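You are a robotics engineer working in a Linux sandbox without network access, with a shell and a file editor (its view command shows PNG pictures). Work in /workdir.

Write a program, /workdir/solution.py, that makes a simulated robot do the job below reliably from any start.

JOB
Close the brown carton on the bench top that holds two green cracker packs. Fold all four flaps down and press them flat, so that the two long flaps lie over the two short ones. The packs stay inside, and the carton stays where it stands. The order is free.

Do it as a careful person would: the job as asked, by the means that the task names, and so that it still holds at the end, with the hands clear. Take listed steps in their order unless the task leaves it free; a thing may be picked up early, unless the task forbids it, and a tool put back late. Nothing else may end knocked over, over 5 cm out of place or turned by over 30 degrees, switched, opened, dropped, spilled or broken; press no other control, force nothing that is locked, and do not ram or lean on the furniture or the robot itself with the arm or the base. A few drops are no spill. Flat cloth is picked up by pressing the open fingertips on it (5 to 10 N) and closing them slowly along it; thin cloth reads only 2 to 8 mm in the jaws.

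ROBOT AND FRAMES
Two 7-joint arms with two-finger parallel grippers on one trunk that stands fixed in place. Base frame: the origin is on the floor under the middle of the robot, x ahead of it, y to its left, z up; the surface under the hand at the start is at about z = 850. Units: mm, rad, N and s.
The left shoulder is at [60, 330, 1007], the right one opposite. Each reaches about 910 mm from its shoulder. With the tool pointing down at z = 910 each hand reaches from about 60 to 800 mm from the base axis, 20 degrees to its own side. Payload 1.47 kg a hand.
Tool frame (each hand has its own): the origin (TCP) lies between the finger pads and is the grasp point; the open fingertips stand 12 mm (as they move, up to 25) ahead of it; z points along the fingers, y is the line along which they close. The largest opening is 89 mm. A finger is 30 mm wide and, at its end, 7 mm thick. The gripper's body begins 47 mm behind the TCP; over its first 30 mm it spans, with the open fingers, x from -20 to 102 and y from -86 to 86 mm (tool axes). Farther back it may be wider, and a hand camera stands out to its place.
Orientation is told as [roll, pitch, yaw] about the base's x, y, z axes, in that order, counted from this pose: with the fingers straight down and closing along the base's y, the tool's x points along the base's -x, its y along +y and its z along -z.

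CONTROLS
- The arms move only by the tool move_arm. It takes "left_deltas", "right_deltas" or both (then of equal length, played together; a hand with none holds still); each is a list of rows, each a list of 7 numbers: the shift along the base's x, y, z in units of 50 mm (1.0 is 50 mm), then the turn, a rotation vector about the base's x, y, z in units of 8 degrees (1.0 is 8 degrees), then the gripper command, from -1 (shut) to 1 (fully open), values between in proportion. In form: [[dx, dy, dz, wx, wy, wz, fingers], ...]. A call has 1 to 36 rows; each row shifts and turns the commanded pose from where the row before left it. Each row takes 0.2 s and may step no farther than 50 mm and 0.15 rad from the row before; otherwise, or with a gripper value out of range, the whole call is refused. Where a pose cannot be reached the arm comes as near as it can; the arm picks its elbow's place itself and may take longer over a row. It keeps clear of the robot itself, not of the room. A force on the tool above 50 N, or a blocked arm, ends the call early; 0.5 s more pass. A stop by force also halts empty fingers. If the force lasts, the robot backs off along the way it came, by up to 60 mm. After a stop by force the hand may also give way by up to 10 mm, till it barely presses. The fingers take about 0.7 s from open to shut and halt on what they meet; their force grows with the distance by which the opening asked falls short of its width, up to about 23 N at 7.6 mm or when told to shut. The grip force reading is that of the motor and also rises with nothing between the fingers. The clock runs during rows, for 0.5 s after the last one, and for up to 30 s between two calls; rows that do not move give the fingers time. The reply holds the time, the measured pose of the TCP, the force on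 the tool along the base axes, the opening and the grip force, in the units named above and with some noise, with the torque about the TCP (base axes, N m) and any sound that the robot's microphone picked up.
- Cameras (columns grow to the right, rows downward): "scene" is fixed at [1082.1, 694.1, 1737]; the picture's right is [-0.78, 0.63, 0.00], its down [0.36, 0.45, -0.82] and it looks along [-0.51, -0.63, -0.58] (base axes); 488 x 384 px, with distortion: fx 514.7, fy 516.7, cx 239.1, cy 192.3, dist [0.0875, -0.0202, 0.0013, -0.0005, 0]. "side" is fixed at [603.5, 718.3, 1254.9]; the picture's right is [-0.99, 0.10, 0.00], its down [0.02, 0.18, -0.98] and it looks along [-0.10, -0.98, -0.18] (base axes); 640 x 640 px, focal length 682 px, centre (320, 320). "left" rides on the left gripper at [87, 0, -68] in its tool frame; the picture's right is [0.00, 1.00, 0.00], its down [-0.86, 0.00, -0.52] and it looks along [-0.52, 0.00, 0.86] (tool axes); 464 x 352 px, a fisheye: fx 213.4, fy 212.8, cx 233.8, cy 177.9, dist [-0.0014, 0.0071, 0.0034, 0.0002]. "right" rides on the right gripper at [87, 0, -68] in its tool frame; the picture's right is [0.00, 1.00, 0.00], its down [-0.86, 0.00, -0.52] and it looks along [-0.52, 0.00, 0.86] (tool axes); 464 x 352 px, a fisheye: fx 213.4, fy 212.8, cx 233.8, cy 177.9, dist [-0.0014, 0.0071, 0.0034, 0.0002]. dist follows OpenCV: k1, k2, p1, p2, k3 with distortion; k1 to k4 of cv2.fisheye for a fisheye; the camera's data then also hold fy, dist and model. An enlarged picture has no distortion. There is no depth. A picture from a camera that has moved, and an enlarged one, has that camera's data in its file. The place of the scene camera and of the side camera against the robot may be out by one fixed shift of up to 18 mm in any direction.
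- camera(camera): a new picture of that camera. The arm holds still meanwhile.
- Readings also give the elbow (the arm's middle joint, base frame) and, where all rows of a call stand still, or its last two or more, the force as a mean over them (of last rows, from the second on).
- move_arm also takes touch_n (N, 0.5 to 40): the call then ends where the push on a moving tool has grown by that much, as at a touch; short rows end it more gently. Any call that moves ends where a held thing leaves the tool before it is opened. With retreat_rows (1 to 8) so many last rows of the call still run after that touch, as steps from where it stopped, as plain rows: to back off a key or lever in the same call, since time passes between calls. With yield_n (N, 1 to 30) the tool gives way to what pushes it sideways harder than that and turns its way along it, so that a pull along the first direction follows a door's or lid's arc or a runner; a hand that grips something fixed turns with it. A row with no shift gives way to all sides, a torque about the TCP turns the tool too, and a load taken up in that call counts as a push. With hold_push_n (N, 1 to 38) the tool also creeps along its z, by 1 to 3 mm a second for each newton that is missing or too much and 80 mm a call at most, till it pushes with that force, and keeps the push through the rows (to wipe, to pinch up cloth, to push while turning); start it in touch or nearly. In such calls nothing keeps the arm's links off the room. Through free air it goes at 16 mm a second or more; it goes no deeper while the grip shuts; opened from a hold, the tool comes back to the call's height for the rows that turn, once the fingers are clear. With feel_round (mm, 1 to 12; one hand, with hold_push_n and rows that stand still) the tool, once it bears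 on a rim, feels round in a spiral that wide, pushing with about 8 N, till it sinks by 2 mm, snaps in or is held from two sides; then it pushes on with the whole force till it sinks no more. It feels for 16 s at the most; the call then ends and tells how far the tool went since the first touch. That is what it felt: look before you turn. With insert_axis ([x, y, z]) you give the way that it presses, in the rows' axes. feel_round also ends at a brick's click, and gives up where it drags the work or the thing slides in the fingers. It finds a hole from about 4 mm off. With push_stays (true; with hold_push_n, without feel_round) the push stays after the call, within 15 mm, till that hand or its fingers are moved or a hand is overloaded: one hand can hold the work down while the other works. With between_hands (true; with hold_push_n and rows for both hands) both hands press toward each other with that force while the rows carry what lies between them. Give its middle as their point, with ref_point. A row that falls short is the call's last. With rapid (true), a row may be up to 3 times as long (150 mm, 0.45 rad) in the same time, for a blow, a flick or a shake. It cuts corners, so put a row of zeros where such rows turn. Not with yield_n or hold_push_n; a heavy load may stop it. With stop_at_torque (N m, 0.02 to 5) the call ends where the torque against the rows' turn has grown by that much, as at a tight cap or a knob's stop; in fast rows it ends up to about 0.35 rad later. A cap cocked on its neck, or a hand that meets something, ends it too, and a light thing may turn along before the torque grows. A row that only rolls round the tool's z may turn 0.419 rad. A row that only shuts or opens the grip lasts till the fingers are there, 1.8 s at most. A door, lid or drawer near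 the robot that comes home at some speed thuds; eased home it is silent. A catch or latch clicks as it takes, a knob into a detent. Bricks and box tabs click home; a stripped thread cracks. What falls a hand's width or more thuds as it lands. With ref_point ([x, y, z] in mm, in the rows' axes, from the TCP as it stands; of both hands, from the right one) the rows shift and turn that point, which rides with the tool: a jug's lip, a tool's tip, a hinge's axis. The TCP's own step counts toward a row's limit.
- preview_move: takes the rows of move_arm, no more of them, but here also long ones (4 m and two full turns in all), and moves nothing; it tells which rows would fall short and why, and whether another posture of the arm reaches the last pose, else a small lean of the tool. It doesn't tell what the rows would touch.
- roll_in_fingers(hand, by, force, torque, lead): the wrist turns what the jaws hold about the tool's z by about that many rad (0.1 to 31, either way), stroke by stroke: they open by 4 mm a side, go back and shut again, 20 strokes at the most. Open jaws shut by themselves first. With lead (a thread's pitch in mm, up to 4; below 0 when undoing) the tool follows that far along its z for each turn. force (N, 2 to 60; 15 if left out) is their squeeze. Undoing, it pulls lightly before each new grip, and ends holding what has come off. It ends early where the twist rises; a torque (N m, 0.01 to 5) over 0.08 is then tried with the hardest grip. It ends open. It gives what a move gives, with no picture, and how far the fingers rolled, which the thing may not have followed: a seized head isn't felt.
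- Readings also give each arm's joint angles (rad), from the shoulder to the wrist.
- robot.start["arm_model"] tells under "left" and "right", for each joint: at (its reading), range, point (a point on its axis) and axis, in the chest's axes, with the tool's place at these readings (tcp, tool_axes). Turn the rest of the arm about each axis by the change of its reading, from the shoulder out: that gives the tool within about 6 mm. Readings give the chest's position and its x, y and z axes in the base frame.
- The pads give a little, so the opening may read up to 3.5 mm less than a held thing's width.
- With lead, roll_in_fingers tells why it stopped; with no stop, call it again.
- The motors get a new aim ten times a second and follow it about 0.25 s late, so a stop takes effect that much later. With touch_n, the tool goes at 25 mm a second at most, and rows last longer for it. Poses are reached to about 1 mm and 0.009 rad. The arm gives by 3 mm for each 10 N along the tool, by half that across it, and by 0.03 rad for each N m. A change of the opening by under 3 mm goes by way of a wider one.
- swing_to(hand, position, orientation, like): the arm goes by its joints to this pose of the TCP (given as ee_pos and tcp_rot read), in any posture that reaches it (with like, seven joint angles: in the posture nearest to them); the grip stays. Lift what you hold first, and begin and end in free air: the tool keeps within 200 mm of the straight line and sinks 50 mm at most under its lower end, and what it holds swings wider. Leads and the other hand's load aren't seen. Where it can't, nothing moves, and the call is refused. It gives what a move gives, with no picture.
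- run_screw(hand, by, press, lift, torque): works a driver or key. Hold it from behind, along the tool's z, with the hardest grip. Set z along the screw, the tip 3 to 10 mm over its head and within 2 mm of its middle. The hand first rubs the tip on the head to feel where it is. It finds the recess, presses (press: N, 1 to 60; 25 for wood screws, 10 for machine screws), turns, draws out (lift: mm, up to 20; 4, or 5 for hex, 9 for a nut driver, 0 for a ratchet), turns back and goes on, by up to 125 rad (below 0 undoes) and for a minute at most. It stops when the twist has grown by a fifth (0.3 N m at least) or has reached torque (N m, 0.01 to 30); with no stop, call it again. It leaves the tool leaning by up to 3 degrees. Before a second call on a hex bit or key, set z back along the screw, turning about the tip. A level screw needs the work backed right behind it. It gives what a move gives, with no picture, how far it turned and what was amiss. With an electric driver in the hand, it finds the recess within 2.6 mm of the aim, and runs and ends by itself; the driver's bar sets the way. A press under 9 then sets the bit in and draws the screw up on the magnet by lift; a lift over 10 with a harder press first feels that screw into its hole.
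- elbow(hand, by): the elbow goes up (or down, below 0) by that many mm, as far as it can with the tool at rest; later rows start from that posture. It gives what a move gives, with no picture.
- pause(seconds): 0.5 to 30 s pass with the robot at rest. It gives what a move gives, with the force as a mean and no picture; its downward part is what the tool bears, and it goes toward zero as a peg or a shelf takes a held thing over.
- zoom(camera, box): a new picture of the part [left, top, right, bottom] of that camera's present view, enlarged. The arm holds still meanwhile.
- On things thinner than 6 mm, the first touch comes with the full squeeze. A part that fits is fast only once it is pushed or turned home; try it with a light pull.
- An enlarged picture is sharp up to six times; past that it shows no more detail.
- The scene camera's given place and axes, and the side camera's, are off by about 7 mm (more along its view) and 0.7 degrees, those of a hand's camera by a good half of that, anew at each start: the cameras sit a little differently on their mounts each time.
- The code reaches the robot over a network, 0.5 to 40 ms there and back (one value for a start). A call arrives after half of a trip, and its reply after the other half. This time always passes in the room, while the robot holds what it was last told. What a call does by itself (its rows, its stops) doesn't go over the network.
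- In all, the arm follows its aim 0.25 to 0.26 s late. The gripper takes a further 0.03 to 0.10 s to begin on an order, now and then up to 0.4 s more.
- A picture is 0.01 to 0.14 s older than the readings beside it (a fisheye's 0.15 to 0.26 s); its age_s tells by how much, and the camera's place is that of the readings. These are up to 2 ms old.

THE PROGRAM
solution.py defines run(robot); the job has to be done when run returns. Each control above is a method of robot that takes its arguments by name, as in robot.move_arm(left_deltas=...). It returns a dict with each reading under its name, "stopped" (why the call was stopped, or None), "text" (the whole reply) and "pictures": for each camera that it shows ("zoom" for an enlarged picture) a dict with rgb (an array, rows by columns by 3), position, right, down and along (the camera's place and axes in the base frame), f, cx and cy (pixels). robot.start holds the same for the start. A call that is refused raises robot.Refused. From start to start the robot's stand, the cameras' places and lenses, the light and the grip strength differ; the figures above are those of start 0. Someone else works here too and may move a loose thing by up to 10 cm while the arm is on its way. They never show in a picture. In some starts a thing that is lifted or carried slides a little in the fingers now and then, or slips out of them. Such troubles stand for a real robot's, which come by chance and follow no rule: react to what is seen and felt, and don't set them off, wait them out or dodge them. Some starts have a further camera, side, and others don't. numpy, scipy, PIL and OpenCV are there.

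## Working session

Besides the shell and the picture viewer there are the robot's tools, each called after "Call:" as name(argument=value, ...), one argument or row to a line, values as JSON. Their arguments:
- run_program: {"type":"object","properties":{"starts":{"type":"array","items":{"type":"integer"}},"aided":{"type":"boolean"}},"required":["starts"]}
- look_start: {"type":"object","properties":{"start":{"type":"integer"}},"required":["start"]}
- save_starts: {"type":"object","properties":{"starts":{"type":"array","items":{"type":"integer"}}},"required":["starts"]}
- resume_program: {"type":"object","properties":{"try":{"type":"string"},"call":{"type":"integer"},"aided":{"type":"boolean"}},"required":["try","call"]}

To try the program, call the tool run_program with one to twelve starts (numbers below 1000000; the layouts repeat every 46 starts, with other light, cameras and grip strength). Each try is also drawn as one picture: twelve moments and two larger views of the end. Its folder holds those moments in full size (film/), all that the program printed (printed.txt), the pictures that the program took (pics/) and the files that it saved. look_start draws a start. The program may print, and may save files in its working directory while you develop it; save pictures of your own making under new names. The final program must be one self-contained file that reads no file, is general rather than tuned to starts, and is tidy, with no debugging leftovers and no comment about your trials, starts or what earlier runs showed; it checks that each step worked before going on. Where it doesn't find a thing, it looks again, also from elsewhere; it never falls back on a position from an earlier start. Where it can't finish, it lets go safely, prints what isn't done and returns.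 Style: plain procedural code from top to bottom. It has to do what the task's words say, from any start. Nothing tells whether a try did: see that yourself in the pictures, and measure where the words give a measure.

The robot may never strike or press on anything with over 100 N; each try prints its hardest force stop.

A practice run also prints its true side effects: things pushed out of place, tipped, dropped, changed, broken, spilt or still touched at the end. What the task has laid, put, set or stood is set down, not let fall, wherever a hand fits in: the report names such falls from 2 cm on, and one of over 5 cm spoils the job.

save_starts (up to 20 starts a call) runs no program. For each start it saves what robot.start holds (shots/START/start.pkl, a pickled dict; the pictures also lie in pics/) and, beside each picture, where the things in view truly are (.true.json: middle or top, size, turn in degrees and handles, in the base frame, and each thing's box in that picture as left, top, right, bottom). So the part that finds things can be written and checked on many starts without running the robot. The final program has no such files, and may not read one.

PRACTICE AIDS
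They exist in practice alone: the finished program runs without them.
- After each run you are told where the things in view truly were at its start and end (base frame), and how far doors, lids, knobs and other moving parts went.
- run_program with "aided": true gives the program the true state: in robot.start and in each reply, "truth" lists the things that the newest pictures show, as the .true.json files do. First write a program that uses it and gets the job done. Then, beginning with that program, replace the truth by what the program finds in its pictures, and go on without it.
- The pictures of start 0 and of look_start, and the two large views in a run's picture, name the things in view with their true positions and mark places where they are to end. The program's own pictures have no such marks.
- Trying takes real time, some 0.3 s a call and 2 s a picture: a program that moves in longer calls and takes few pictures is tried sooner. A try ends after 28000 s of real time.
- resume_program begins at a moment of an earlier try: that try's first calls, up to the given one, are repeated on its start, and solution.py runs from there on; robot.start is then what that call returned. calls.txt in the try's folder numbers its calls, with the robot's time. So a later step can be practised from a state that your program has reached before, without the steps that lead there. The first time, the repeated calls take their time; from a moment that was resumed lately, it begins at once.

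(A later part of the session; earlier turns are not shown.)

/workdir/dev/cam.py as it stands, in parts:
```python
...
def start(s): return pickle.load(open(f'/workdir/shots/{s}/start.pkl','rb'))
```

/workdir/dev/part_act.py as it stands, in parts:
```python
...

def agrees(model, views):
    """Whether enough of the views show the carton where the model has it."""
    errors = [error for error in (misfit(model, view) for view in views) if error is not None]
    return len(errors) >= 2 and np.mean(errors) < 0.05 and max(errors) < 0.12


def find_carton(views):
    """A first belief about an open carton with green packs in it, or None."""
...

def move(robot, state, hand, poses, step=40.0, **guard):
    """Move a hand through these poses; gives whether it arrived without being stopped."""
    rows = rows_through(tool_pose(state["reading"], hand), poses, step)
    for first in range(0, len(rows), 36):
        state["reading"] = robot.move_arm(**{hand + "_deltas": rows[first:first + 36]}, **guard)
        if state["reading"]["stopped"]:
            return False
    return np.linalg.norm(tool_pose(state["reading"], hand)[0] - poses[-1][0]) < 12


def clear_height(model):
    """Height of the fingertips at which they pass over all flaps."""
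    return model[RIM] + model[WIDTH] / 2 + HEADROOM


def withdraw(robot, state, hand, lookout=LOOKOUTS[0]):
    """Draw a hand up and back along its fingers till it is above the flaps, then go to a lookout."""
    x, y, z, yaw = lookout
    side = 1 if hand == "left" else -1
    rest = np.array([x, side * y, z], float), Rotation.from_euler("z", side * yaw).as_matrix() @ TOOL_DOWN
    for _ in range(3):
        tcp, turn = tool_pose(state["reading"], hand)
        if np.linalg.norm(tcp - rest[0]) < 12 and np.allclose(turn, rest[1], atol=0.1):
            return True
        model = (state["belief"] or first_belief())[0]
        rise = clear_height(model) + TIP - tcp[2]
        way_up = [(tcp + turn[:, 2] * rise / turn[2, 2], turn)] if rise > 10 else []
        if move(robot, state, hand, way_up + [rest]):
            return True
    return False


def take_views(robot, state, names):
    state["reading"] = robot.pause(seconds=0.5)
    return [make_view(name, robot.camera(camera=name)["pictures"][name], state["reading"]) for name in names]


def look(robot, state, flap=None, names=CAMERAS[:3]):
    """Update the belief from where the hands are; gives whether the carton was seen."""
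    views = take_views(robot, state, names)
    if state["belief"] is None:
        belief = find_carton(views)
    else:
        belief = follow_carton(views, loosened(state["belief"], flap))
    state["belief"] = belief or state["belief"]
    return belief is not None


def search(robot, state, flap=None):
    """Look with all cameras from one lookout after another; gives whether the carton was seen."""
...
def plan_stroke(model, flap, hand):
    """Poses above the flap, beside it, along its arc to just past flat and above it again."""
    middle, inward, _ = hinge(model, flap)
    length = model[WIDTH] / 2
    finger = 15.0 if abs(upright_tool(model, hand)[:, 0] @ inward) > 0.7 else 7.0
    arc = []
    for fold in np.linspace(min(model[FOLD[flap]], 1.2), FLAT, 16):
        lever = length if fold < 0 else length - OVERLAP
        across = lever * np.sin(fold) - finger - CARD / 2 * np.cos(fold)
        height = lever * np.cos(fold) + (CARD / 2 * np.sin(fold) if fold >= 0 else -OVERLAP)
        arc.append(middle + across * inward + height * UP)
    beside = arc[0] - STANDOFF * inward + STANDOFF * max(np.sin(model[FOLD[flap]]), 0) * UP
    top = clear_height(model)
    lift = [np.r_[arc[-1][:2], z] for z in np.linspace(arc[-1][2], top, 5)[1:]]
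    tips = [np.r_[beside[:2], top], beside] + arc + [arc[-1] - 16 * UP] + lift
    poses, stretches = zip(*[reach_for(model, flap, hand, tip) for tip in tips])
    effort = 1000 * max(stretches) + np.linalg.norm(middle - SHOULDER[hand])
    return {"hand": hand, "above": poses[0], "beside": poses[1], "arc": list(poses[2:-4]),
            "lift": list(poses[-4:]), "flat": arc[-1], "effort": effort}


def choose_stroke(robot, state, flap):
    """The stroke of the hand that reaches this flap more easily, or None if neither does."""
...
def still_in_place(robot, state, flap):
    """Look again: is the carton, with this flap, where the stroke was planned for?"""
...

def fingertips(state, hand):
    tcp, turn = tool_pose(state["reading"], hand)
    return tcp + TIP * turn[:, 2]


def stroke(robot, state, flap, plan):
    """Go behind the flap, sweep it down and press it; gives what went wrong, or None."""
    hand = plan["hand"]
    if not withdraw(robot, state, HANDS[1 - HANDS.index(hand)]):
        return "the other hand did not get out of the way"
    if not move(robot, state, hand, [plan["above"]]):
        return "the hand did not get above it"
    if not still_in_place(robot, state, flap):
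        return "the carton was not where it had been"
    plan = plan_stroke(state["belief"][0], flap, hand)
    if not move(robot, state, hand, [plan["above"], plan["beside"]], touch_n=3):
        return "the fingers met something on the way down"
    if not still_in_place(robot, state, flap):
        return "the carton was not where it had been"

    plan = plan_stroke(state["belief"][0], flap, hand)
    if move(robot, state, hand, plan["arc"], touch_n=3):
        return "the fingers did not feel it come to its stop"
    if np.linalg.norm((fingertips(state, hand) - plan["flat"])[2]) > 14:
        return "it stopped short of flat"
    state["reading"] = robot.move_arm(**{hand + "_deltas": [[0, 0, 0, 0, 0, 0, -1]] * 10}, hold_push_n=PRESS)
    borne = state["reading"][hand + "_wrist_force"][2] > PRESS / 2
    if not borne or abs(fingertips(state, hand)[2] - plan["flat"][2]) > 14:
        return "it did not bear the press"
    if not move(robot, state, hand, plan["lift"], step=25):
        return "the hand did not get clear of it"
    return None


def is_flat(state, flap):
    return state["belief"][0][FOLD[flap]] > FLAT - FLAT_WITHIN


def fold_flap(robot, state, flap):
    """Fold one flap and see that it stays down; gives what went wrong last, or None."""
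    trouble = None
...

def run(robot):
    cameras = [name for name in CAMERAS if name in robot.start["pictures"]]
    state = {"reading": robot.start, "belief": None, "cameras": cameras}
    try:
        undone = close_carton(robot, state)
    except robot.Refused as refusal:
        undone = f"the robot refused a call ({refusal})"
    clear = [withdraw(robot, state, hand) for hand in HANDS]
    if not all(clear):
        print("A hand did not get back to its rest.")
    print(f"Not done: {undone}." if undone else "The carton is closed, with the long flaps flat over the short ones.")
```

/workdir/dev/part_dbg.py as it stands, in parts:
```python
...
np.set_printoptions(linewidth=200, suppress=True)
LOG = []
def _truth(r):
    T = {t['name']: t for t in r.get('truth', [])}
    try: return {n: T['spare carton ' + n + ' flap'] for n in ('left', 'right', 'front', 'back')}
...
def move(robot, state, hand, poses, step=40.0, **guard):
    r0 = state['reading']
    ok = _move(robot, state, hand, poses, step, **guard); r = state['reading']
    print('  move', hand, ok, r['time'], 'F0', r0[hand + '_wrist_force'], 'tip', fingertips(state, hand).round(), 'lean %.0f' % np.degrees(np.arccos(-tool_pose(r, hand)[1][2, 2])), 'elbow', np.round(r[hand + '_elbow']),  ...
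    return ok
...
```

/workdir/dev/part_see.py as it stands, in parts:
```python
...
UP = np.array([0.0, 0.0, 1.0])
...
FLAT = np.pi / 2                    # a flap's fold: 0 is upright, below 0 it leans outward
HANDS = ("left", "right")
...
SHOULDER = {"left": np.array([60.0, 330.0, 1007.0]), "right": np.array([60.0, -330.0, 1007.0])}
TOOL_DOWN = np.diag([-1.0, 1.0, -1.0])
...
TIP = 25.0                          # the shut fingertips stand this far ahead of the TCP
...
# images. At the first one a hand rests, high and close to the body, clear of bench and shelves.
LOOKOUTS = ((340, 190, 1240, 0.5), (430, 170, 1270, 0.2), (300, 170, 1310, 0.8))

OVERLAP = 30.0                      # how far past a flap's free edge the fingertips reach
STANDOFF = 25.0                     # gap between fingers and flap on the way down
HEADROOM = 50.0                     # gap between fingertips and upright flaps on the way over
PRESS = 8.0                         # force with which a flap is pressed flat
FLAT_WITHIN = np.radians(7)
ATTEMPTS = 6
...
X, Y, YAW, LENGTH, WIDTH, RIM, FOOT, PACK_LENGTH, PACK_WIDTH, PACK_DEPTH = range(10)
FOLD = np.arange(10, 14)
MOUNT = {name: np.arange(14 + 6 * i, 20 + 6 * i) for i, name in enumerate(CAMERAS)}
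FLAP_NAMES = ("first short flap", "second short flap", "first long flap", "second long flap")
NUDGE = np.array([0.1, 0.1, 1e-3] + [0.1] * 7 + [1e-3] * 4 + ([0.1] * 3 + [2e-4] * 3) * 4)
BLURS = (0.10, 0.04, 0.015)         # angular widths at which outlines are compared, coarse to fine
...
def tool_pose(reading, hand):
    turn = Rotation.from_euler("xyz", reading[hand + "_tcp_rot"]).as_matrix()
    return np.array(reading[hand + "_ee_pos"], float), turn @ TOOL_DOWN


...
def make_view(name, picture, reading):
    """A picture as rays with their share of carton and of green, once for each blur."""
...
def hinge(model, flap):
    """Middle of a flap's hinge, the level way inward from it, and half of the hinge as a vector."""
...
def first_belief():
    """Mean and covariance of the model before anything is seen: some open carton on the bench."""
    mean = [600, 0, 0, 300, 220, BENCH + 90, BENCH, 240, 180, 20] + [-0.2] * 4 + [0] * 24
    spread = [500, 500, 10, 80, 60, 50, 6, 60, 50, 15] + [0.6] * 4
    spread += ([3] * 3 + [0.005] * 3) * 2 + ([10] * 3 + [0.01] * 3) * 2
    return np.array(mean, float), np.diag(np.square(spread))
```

```bash
cd /workdir/dev; python3 - <<'E'
import re
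s=open('part_see.py').read()
s=s.replace('''LOOKOUTS = ((340, 190, 1240, 0.5), (430, 170, 1270, 0.2), (300, 170, 1310, 0.8))
''','''LOOKOUTS = ((340, 190, 1240, 0.5), (430, 170, 1270, 0.2), (300, 170, 1310, 0.8))
POSTURE = [0.46, -0.3, 0.0, 1.55, 0.0, 1.9, -2.18]      # joints at rest: elbow up, wrist unwound
''')
s=s.replace('''FLAP_NAMES = ("first short flap", "second short flap", "first long flap", "second long flap")
''','')
open('part_see.py','w').write(s)

s=open('part_act.py').read()
a=s.index('def withdraw('); b=s.index('def take_views(')
s=s[:a]+'''def withdraw(robot, state, hand, lookout=LOOKOUTS[0]):
    """Take a hand clear of the flaps and to a lookout, elbow up; gives whether it got there."""
    tcp, turn = tool_pose(state["reading"], hand)
    rise = clear_height((state["belief"] or first_belief())[0]) + TIP - tcp[2]
    way_up = [(tcp + turn[:, 2] * rise / turn[2, 2], turn)]
    if rise > 15 and not any(move(robot, state, hand, way_up, step=25) for _ in range(2)):
        return False

    x, y, z, yaw = lookout
    side = 1 if hand == "left" else -1
    place = np.array([x, side * y, z], float)
    pose = place, Rotation.from_euler("z", side * yaw).as_matrix() @ TOOL_DOWN
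    wound = abs(state["reading"][hand + "_joint angles"][6] - POSTURE[6]) > 2
    if not wound and not is_at(state, hand, pose):
        move(robot, state, hand, [pose])
    if wound or abs(state["reading"][hand + "_joint angles"][2] - POSTURE[2]) > 0.4:
        try:
            state["reading"] = robot.swing_to(hand=hand, position=place.tolist(),
                                              orientation=[0, 0, side * yaw], like=POSTURE)
        except robot.Refused:
            move(robot, state, hand, [pose])
    return is_at(state, hand, pose)


'''+s[b:]
s=s.replace('''def move(robot, state, hand, poses, step=40.0, **guard):''','''def is_at(state, hand, pose):
    tcp, turn = tool_pose(state["reading"], hand)
    return np.linalg.norm(tcp - pose[0]) < 12 and np.allclose(turn, pose[1], atol=0.1)


def move(robot, state, hand, poses, step=40.0, **guard):''')
s=s.replace("    return np.linalg.norm(tool_pose(state[\"reading\"], hand)[0] - poses[-1][0]) < 12\n","    return is_at(state, hand, poses[-1])\n")
s=s.replace('''def take_views(robot, state, names):
    state["reading"] = robot.pause(seconds=0.5)
    return [make_view(name, robot.camera(camera=name)["pictures"][name], state["reading"]) for name in names]


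''','')
s=s.replace('''    views = take_views(robot, state, names)
''','''    state["reading"] = robot.pause(seconds=0.5)
    views = [make_view(name, robot.camera(camera=name)["pictures"][name], state["reading"]) for name in names]
''')
s=s.replace('''def agrees(model, views):''','''def with_felt_rim(belief, rim):
    """The belief corrected by the height of the rim as the fingers felt it."""
    mean, covariance = belief
    gain = covariance[:, RIM] / (covariance[RIM, RIM] + 2.0 ** 2)
    return mean + gain * (rim - mean[RIM]), covariance - np.outer(gain, covariance[RIM])


def agrees(model, views):''')
s=s.replace("[arc[-1] - 16 * UP]","[arc[-1] - 28 * UP]")
s=s.replace("effort = 1000 * max(stretches) + np.linalg.norm(middle - SHOULDER[hand])","effort = 400 * max(stretches) + np.linalg.norm(beside - SHOULDER[hand])")
s=s.replace('"flat": arc[-1], "effort"','"flat": arc[-1][2], "effort"')
a=s.index('def fingertips('); b=s.index('def run(')
s=s[:a]+'''def fingertips(state, hand):
    tcp, turn = tool_pose(state["reading"], hand)
    return tcp + TIP * turn[:, 2]


def is_flat(state, flap):
    return state["belief"][0][FOLD[flap]] > FLAT - FLAT_WITHIN


def stroke(robot, state, flap):
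    """Go behind a flap, sweep it down, press it and look at it; gives what went wrong, or None."""
    plan = choose_stroke(robot, state, flap)
    if plan is None:
        return "it is out of reach"
    hand = plan["hand"]
    if not withdraw(robot, state, HANDS[1 - HANDS.index(hand)]):
        return "the other hand did not get out of the way"
    if not move(robot, state, hand, [plan["above"]]):
        return "the hand did not get above it"
    if not still_in_place(robot, state, flap):
        return "the carton was not where it had been"

    plan = plan_stroke(state["belief"][0], flap, hand)
    if not move(robot, state, hand, [plan["above"], plan["beside"]], touch_n=TOUCH):
        return "the fingers met something on the way down"
    if not still_in_place(robot, state, flap):
        return "the carton was not where it had been"

    model, covariance = state["belief"]
    plan = plan_stroke(model, flap, hand)
    if move(robot, state, hand, plan["arc"], touch_n=TOUCH):
        return "the fingers did not feel it come to its stop"
    felt = fingertips(state, hand)[2]
    if abs(felt - plan["flat"]) > min(8 + 5 * np.sqrt(covariance[RIM, RIM]), 25):
        return "the fingers were not stopped at the height of the rim"

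    state["reading"] = robot.move_arm(**{hand + "_deltas": [[0, 0, 0, 0, 0, 0, -1]] * 10}, hold_push_n=PRESS)
    if state["reading"][hand + "_wrist_force"][2] < PRESS / 2 or fingertips(state, hand)[2] < felt - 8:
        return "it gave way under the press"
    if not move(robot, state, hand, plan["lift"], step=25):
        return "the hand did not get clear of it"
    if not (look(robot, state, flap) or search(robot, state, flap)):
        return "the carton was not to be seen"
    if not is_flat(state, flap):
        return "it did not stay down"
    state["belief"] = with_felt_rim(state["belief"], model[RIM] + felt - plan["flat"])
    return None


def distance_to(state, flap):
    return np.linalg.norm(hinge(state["belief"][0], flap)[0][:2])


def flap_name(state, flap):
    near = distance_to(state, flap) < distance_to(state, flap ^ 1)
    return f"{'near' if near else 'far'} {'short' if flap < 2 else 'long'} flap"


def fold_flap(robot, state, flap):
    """Fold one flap, starting over from a new look after any trouble; gives whether it is flat."""
    for _ in range(ATTEMPTS):
        trouble = stroke(robot, state, flap)
        if trouble is None:
            return True
        print(f"The {flap_name(state, flap)} is not done yet: {trouble}.")
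        if not search(robot, state, flap):
            print("The carton is not to be seen.")
            return False
    return False


def close_carton(robot, state):
    """Do the job; gives what is not done, or None."""
    pictures = robot.start["pictures"]
    state["belief"] = find_carton([make_view(name, pictures[name], robot.start) for name in state["cameras"]])
    if state["belief"] is None and not search(robot, state):
        return "no open carton with green packs was found, so no flap is folded"
    for hand in HANDS:
        withdraw(robot, state, hand)

    pending = sorted(range(4), key=lambda flap: (flap >= 2, distance_to(state, flap)))
    for _ in range(3):
        while pending and fold_flap(robot, state, pending[0]):
            pending.pop(0)
        if pending:
            break
        if not search(robot, state):
            return "the flaps were folded, but the carton was not to be seen for the last check"
        pending = [flap for flap in (2, 3) if not is_flat(state, flap)]
        if not pending:
            return None
    return "not pressed flat: " + ", ".join(flap_name(state, flap) for flap in pending)


'''+s[b:]
open('part_act.py','w').write(s)
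s=open('part_see.py').read()
s=s.replace('''PRESS = 8.0 ''','''TOUCH = 3.0                         # force at which a move near the carton stops
PRESS = 8.0 ''')
open('part_see.py','w').write(s)

s=open('part_dbg.py').read()
s=s.replace("print(","dbg(").replace("LOG = []","LOG = []\ndef dbg(*a):\n    with open('dbg.txt', 'a') as f: print(*a, file=f)")
s=s.replace("'j7', r[hand + '_joint angles'][6]","'j', np.round(r[hand + '_joint angles'], 2)").replace("[:90]","[:75]")
open('part_dbg.py','w').write(s)
E
cat part_see.py part_act.py part_dbg.py > ../solution.py; python3 -m pyflakes ../solution.py 2>&1 | head; python3 -c "import ast;ast.parse(open('/workdir/solution.py').read())"
```

```text
python3.13: No module named pyflakes
```

Call:
run_program(
  starts=[9,4],
  aided=true,
)

```text
start 9: the program ran to its end; ended at 141 s after 89 calls; force stops 0; side effects: none; picture: runs/008_start9/film.png
truly, at the start (base frame, mm): spare carton left flap middle [769.0, 76.0, 983.0], turned to 7.0 degrees (shut -90.0, open 60.0); spare carton right flap middle [530.0, -162.0, 983.0], turned to 5.0 degrees (shut -90.0, open 60.0); spare carton front flap middle [538.0, 67.0, 977.0], turned to 35.2 degrees (shut -90.0, open 60.0); spare carton back flap middle [738.0, -133.0, 988.0], turned to 4.0 degrees (shut -90.0, open 60.0); cracker pack middle [601.0, -92.0, 881.0], turned -45.0 degrees
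truly, at the end (base frame, mm): spare carton left flap middle [721.0, 27.0, 922.0], turned to -90.0 degrees (shut -90.0, open 60.0); spare carton right flap middle [578.0, -115.0, 922.0], turned to -90.0 degrees (shut -90.0, open 60.0); spare carton front flap middle [606.0, 0.0, 927.0], turned to -90.0 degrees (shut -90.0, open 60.0); spare carton back flap middle [693.0, -87.0, 927.0], turned to -90.0 degrees (shut -90.0, open 60.0); cookie pack middle [394.0, -581.0, 1092.0], turned -138.0 degrees
truly, parts that move: spare carton left flap turns from -90 (shut) to 60 (open) degrees: 7 at the start, -90 to 7 on the way, -90 at the end; spare carton right flap turns from -90 (shut) to 60 (open) degrees: 5 at the start, -90 to 5 on the way, -90 at the end; spare carton front flap turns from -90 (shut) to 60 (open) degrees: 35.2 at the start, -90 to 35.6 on the way, -90 at the end; spare carton back flap turns from -90 (shut) to 60 (open) degrees: 4 at the start, -90 to 4.1 on the way, -90 at the end
The near long flap is not done yet: it is out of reach.
The carton is closed, with the long flaps flat over the short ones.

start 4: the program ran to its end; ended at 145 s after 90 calls; force stops 0; side effects: none; picture: runs/008_start4/film.png
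truly, at the start (base frame, mm): spare carton left flap middle [769.0, 146.0, 983.0], turned to 7.0 degrees (shut -90.0, open 60.0); spare carton right flap middle [530.0, -92.0, 983.0], turned to 5.0 degrees (shut -90.0, open 60.0); spare carton front flap middle [538.0, 138.0, 977.0], turned to 35.2 degrees (shut -90.0, open 60.0); spare carton back flap middle [738.0, -63.0, 988.0], turned to 4.0 degrees (shut -90.0, open 60.0); cookie pack middle [394.0, -510.0, 1092.0], turned -138.0 degrees; cracker pack middle [601.0, -21.0, 881.0], turned -45.0 degrees; crisp bag middle [393.0, -556.0, 1351.0], turned -120.0 degrees; cookie pack middle [437.0, -555.0, 1092.0], turned -134.0 degrees
truly, at the end (base frame, mm): spare carton left flap middle [721.0, 98.0, 922.0], turned to -90.0 degrees (shut -90.0, open 60.0); spare carton right flap middle [578.0, -45.0, 922.0], turned to -90.0 degrees (shut -90.0, open 60.0); spare carton front flap middle [606.0, 70.0, 927.0], turned to -90.0 degrees (shut -90.0, open 60.0); spare carton back flap middle [693.0, -17.0, 927.0], turned to -90.0 degrees (shut -90.0, open 60.0); cookie pack middle [394.0, -510.0, 1092.0], turned -138.0 degrees; crisp bag middle [393.0, -556.0, 1351.0], turned -120.0 degrees; cookie pack middle [437.0, -555.0, 1092.0], turned -134.0 degrees
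truly, parts that move: spare carton left flap turns from -90 (shut) to 60 (open) degrees: 7 at the start, -90 to 7 on the way, -90 at the end; spare carton right flap turns from -90 (shut) to 60 (open) degrees: 5 at the start, -90 to 5 on the way, -90 at the end; spare carton front flap turns from -90 (shut) to 60 (open) degrees: 35.2 at the start, -90 to 35.6 on the way, -90 at the end; spare carton back flap turns from -90 (shut) to 60 (open) degrees: 4 at the start, -90 to 4.1 on the way, -90 at the end
The far long flap is not done yet: it is out of reach.
The carton is closed, with the long flaps flat over the short ones.
```

```bash
cd /workdir; cat dev/part_see.py
```

```text
"""Close the open carton on the bench: fold the two short flaps in, then the two long ones.

The carton is found by fitting a box with four hinged flaps to the brown and green parts of the
pictures. Each flap is swept down along its arc with shut fingers and pressed onto its stop.
Lengths are in mm, angles in rad and forces in N.
"""
import cv2
import numpy as np
from scipy.spatial.transform import Rotation

UP = np.array([0.0, 0.0, 1.0])
BENCH = 850.0                       # height of the bench top
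CARD = 4.0                          # thickness of the card
FLAT = np.pi / 2                    # a flap's fold: 0 is upright, below 0 it leans outward

HANDS = ("left", "right")
CAMERAS = HANDS + ("scene", "side")
SHOULDER = {"left": np.array([60.0, 330.0, 1007.0]), "right": np.array([60.0, -330.0, 1007.0])}
TOOL_DOWN = np.diag([-1.0, 1.0, -1.0])
WRIST = 247.0                       # from the TCP back to the wrist, along the tool
WRIST_OFFSET = 76.0                 # and across it, toward the shoulder
ARM = 622.0                         # greatest distance from shoulder to wrist that is used
TIP = 25.0                          # the shut fingertips stand this far ahead of the TCP

# Places of the left hand (x, y, z, yaw) from which to look; the right hand's are their mirror
# images. At the first one a hand rests, high and close to the body, clear of bench and shelves.
LOOKOUTS = ((340, 190, 1240, 0.5), (430, 170, 1270, 0.2), (300, 170, 1310, 0.8))
POSTURE = [0.46, -0.3, 0.0, 1.55, 0.0, 1.9, -2.18]      # joints at rest: elbow up, wrist unwound

OVERLAP = 30.0                      # how far past a flap's free edge the fingertips reach
STANDOFF = 25.0                     # gap between fingers and flap on the way down
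HEADROOM = 50.0                     # gap between fingertips and upright flaps on the way over
TOUCH = 3.0                         # force at which a move near the carton stops
PRESS = 8.0                         # force with which a flap is pressed flat
FLAT_WITHIN = np.radians(7)
ATTEMPTS = 6

# The model is one vector: the carton's place, its size, the size and depth of the packs' top,
# the four folds (two short flaps, two long ones), and each camera's shift and turn on its mount.
X, Y, YAW, LENGTH, WIDTH, RIM, FOOT, PACK_LENGTH, PACK_WIDTH, PACK_DEPTH = range(10)
FOLD = np.arange(10, 14)
MOUNT = {name: np.arange(14 + 6 * i, 20 + 6 * i) for i, name in enumerate(CAMERAS)}
NUDGE = np.array([0.1, 0.1, 1e-3] + [0.1] * 7 + [1e-3] * 4 + ([0.1] * 3 + [2e-4] * 3) * 4)
BLURS = (0.10, 0.04, 0.015)         # angular widths at which outlines are compared, coarse to fine


def unit(v):
    return v / (np.linalg.norm(v, axis=-1, keepdims=True) + 1e-12)


def tool_pose(reading, hand):
    turn = Rotation.from_euler("xyz", reading[hand + "_tcp_rot"]).as_matrix()
    return np.array(reading[hand + "_ee_pos"], float), turn @ TOOL_DOWN


# ---------------------------------------------------------------- pictures

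def colour_masks(rgb):
    """Pixels of the carton with its packs, of the packs alone, and those too dark to tell."""
    image = cv2.GaussianBlur(rgb.astype(np.float32), (0, 0), 0.8) + 4
    red = np.log(image[..., 0] / image[..., 1])
    yellow = np.log(image[..., 1] / image[..., 2])
    light = image.max(axis=2)
    pale = (light >= np.percentile(light, 60)) & (abs(red) < 0.2) & (abs(yellow) < 0.25)
    if pale.any():
        red, yellow = red - np.median(red[pale]), yellow - np.median(yellow[pale])
        light = light / np.median(light[pale])
    warm = (red > -0.05) & (red < 0.34) & (yellow > red)
    green = warm & (yellow > 0.3 + 0.8 * red)
    carton = green | (warm & (red > 0.08) & (red + yellow > 0.26))
    dark = cv2.morphologyEx(((light < 0.35) & ~carton).astype(np.uint8), cv2.MORPH_OPEN, np.ones((3, 3)))
    green = cv2.morphologyEx(green.astype(np.uint8), cv2.MORPH_OPEN, np.ones((3, 3)))
    green = cv2.morphologyEx(green, cv2.MORPH_CLOSE, np.ones((7, 7)))
    return carton | (green > 0), green > 0, (cv2.dilate(dark, np.ones((3, 3))) > 0) & (green == 0)


def pixel_rays(picture, columns, rows):
    """Unit rays through these pixels, in the camera's axes."""
    a = (columns - picture["cx"]) / picture["f"]
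    b = (rows - picture["cy"]) / picture.get("fy", picture["f"])
    fisheye = picture.get("model") == "fisheye"
    dist = picture.get("dist", np.zeros(5))
    terms = dist[:4] if fisheye else [dist[0], dist[1], dist[4]]
    seen = np.hypot(a, b) + 1e-9
    radius = seen
    for _ in range(6):
        radius = seen / (1 + sum(k * radius ** (2 * i + 2) for i, k in enumerate(terms)))
    angle = radius if fisheye else np.arctan(radius)
    return np.stack([np.sin(angle) * a / seen, np.sin(angle) * b / seen, np.cos(angle)], axis=-1)


def behind_robot(name, picture, reading, rays, axes):
    """Rays that one of the arms may hide."""
    hidden = np.zeros(len(rays), bool)
    for hand in HANDS:
        if hand == name:
            hidden |= rays[:, 1] > 0.55 * rays[:, 2]
            continue
        tcp, turn = tool_pose(reading, hand)
        wrist = tcp - WRIST * turn[:, 2]
        chain = [SHOULDER[hand], np.array(reading[hand + "_elbow"]), wrist, tcp - 90 * turn[:, 2]]
        balls = [(point, 105.0) for i in range(3) for point in np.linspace(chain[i], chain[i + 1], 6)]
        balls += [(tcp, 45.0), (tcp + turn @ [87, 0, -75], 45.0)]
        for centre, radius in balls:
            offset = axes @ (centre - picture["position"])
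            hidden |= rays @ offset > np.sqrt(max(offset @ offset - radius ** 2, 0.0))
    return hidden


def make_view(name, picture, reading):
    """A picture as rays with their share of carton and of green, once for each blur."""
    axes = np.array([picture["right"], picture["down"], picture["along"]])
    masks = np.dstack(colour_masks(picture["rgb"])).astype(np.float32)
    view = {"name": name, "position": np.array(picture["position"]), "axes": axes}
    for blur in BLURS:
        stride = max(2, round(blur * picture["f"] / 2.5))
        high, wide = masks.shape[0] // stride, masks.shape[1] // stride
        shares = cv2.resize(masks[:high * stride, :wide * stride], (wide, high), interpolation=cv2.INTER_AREA)
        shares = shares.reshape(-1, 3)
        rows, columns = (np.indices((high, wide)).reshape(2, -1) + 0.5) * stride - 0.5
        rays = pixel_rays(picture, columns, rows)
        known = (shares[:, 2] < 0.5) & ~behind_robot(name, picture, reading, rays, axes)
        shares = np.minimum(shares[known, :2] / (1 - shares[known, 2:]), 1)
        view[blur] = rays[known], shares, (stride / picture["f"]) ** 2
    return view


# ---------------------------------------------------------------- the carton's model

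def hinge(model, flap):
    """Middle of a flap's hinge, the level way inward from it, and half of the hinge as a vector."""
    heading = model[..., YAW] + (0, np.pi, np.pi / 2, -np.pi / 2)[flap]
    inward = -np.stack([np.cos(heading), np.sin(heading), 0 * heading], axis=-1)
    depth, span, rise = (LENGTH, WIDTH, 0.0) if flap < 2 else (WIDTH, LENGTH, CARD)
    middle = model[..., [X, Y, RIM]] - inward * model[..., [depth]] / 2 + rise * UP
    return middle, inward, np.cross(UP, inward) * model[..., [span]] / 2


def faces(models):
    """Corners of the four flaps, the four walls, the mouth and the packs' top, for each model."""
    flaps, walls = [], []
    for flap in range(4):
        middle, inward, half = hinge(models, flap)
        fold = models[:, [FOLD[flap]]]
        edge = middle + models[:, [WIDTH]] / 2 * (np.sin(fold) * inward + np.cos(fold) * UP)
        foot = middle - (middle[:, 2:] - models[:, [FOOT]]) * UP
        cut = half - CARD * unit(half)
        flaps.append([middle - cut, middle + cut, edge + cut, edge - cut])
        walls.append([middle - half, middle + half, foot + half, foot - half])
    mouth = walls[2][:2] + walls[3][:2]
    along = hinge(models, 0)[1] * models[:, [PACK_LENGTH]] / 2
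    across = hinge(models, 2)[1] * models[:, [PACK_WIDTH]] / 2
    top = models[:, [X, Y, RIM]] - models[:, [PACK_DEPTH]] * UP
    packs = [top + along + across, top + along - across, top - along - across, top - along + across]
    return np.moveaxis(np.array(flaps + walls + [mouth, packs]), 2, 0)


def render(models, view, rays, blur):
    """The share of carton and of green that each model puts on each ray."""
    mount = models[:, None, None, MOUNT[view["name"]]]
    corners = (faces(models) - view["position"]) @ view["axes"].T - mount[..., :3]
    corners = corners + np.cross(mount[..., 3:], corners)
    normals = unit(np.cross(corners, np.roll(corners, -1, axis=2)))
    facing = np.sign(np.sum(normals[:, :, 0] * corners[:, :, 2], axis=-1))
    normals = (normals * facing[..., None, None] / blur).astype(np.float32)
    inside = normals.reshape(-1, 3) @ rays.T.astype(np.float32)
    inside = np.clip(inside + 0.5, 0, 1).reshape(len(models), -1, 4, len(rays))
    cover = np.maximum(inside[:, :, :2] + inside[:, :, 2:] - 1, 0).prod(axis=2)
    flaps = np.minimum(cover[:, :4].sum(axis=1), 1)
    walls = (cover[:, 4:8] * (facing[:, 4:8, None] < 0)).sum(axis=1)
    carton = np.minimum(flaps + walls + cover[:, 8], 1)
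    return np.stack([carton, cover[:, 8] * cover[:, 9] * (1 - flaps)], axis=-1)


def weights(view, blur):
    """Weights of a ray's two misfits, such that a stretch of outline counts as one measurement."""
    return np.array([1.0, 0.5]) * np.sqrt(view[blur][2] * blur / 0.15) / (0.003 + 0.1 * blur)


def costs(models, views, belief, blur):
    """How badly each model agrees with the views and with what was believed before."""
    offsets = models - belief[0]
    total = np.sum(offsets @ np.linalg.inv(belief[1]) * offsets, axis=1)
    for view in views:
        rays, shares, _ = view[blur]
        total += np.sum(((render(models, view, rays, blur) - shares) * weights(view, blur)) ** 2, axis=(1, 2))
    return total


def refine(model, views, belief, blur, steps):
    """Gauss-Newton fit from this model on; gives the fitted model and its covariance."""
    prior = np.linalg.inv(belief[1])
    for _ in range(steps):
        normal, pull = prior.copy(), prior @ (belief[0] - model)
        for view in views:
            rays, shares, _ = view[blur]
            drawn = render(model[None], view, rays, blur)[0]
            outline = np.any((drawn > 0.01) & (drawn < 0.99), axis=1)
            if not outline.any():
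                continue
            free = np.r_[:FOLD[-1] + 1, MOUNT[view["name"]]]
            weight = weights(view, blur)
            nudged = render(model + np.diag(NUDGE)[free], view, rays[outline], blur)
            slopes = ((nudged - drawn[outline]) * weight).reshape(len(free), -1) / NUDGE[free, None]
            normal[np.ix_(free, free)] += slopes @ slopes.T
            pull[free] += slopes @ ((shares[outline] - drawn[outline]) * weight).ravel()
        step = np.linalg.solve(normal, pull)
        model = model + step
        model[FOLD] = np.clip(model[FOLD], -1.3, FLAT + 0.1)
        if np.all(abs(step) < 4 * NUDGE):
            break
    return model, np.linalg.inv(normal)


def best_folds(model, views, belief, blur):
    """Try each flap over its whole swing, so that no fit is left in a wrong dip."""
    for index in FOLD:
        trials = np.tile(model, (17, 1))
        trials[1:, index] = np.linspace(-1.05, FLAT, 16)
        model = trials[np.argmin(costs(trials, views, belief, blur))]
    return model


def fit(guesses, views, belief):
    """Fit coarsely from each guess, then finely from the best."""
    coarse, middling, fine = BLURS
    models = np.array([refine(guess, views, belief, coarse, 15)[0] for guess in guesses])
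    model = models[np.argmin(costs(models, views, belief, coarse) + 1e6 * (models[:, LENGTH] < models[:, WIDTH]))]
    for _ in range(2):
        model = refine(best_folds(model, views, belief, middling), views, belief, middling, 8)[0]
    return refine(model, views, belief, fine, 8)


def misfit(model, view):
    """Share of the drawn carton that the view contradicts, or None where it sees too little of it."""
    blur = BLURS[1]
    rays, shares, area = view[blur]
    drawn = render(model[None], view, rays, blur)[0, :, 0]
    near = render(model[None], view, rays, 3 * blur)[0, :, 0] > 0
    if drawn.sum() * area < 0.03:
        return None
    return np.sum(near & (abs(drawn - shares[:, 0]) > 0.6)) / drawn.sum()


def likely_place(views):
    """The place over the bench on which the carton's colours fall in most views."""
    edges = np.arange(100, 1201, 20), np.arange(-800, 801, 20)
    votes = np.zeros((len(edges[0]) - 1, len(edges[1]) - 1), np.float32)
    for view in views:
        rays, shares, _ = view[BLURS[-1]]
        rays = rays @ view["axes"]
        for colour in range(2):
            hits = rays[(shares[:, colour] > 0.5) & (rays[:, 2] < -0.1)]
            points = view["position"] + hits * ((BENCH + 70 - view["position"][2]) / hits[:, 2:])
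            votes += np.histogram2d(points[:, 0], points[:, 1], edges)[0] > 0
    votes = cv2.GaussianBlur(votes ** 2, (0, 0), 3)
    i, j = np.unravel_index(np.argmax(votes), votes.shape)
    return edges[0][i] + 10, edges[1][j] + 10


def first_belief():
    """Mean and covariance of the model before anything is seen: some open carton on the bench."""
    mean = [600, 0, 0, 300, 220, BENCH + 90, BENCH, 240, 180, 20] + [-0.2] * 4 + [0] * 24
    spread = [500, 500, 10, 80, 60, 50, 6, 60, 50, 15] + [0.6] * 4
    spread += ([3] * 3 + [0.005] * 3) * 2 + ([10] * 3 + [0.01] * 3) * 2
    return np.array(mean, float), np.diag(np.square(spread))
```

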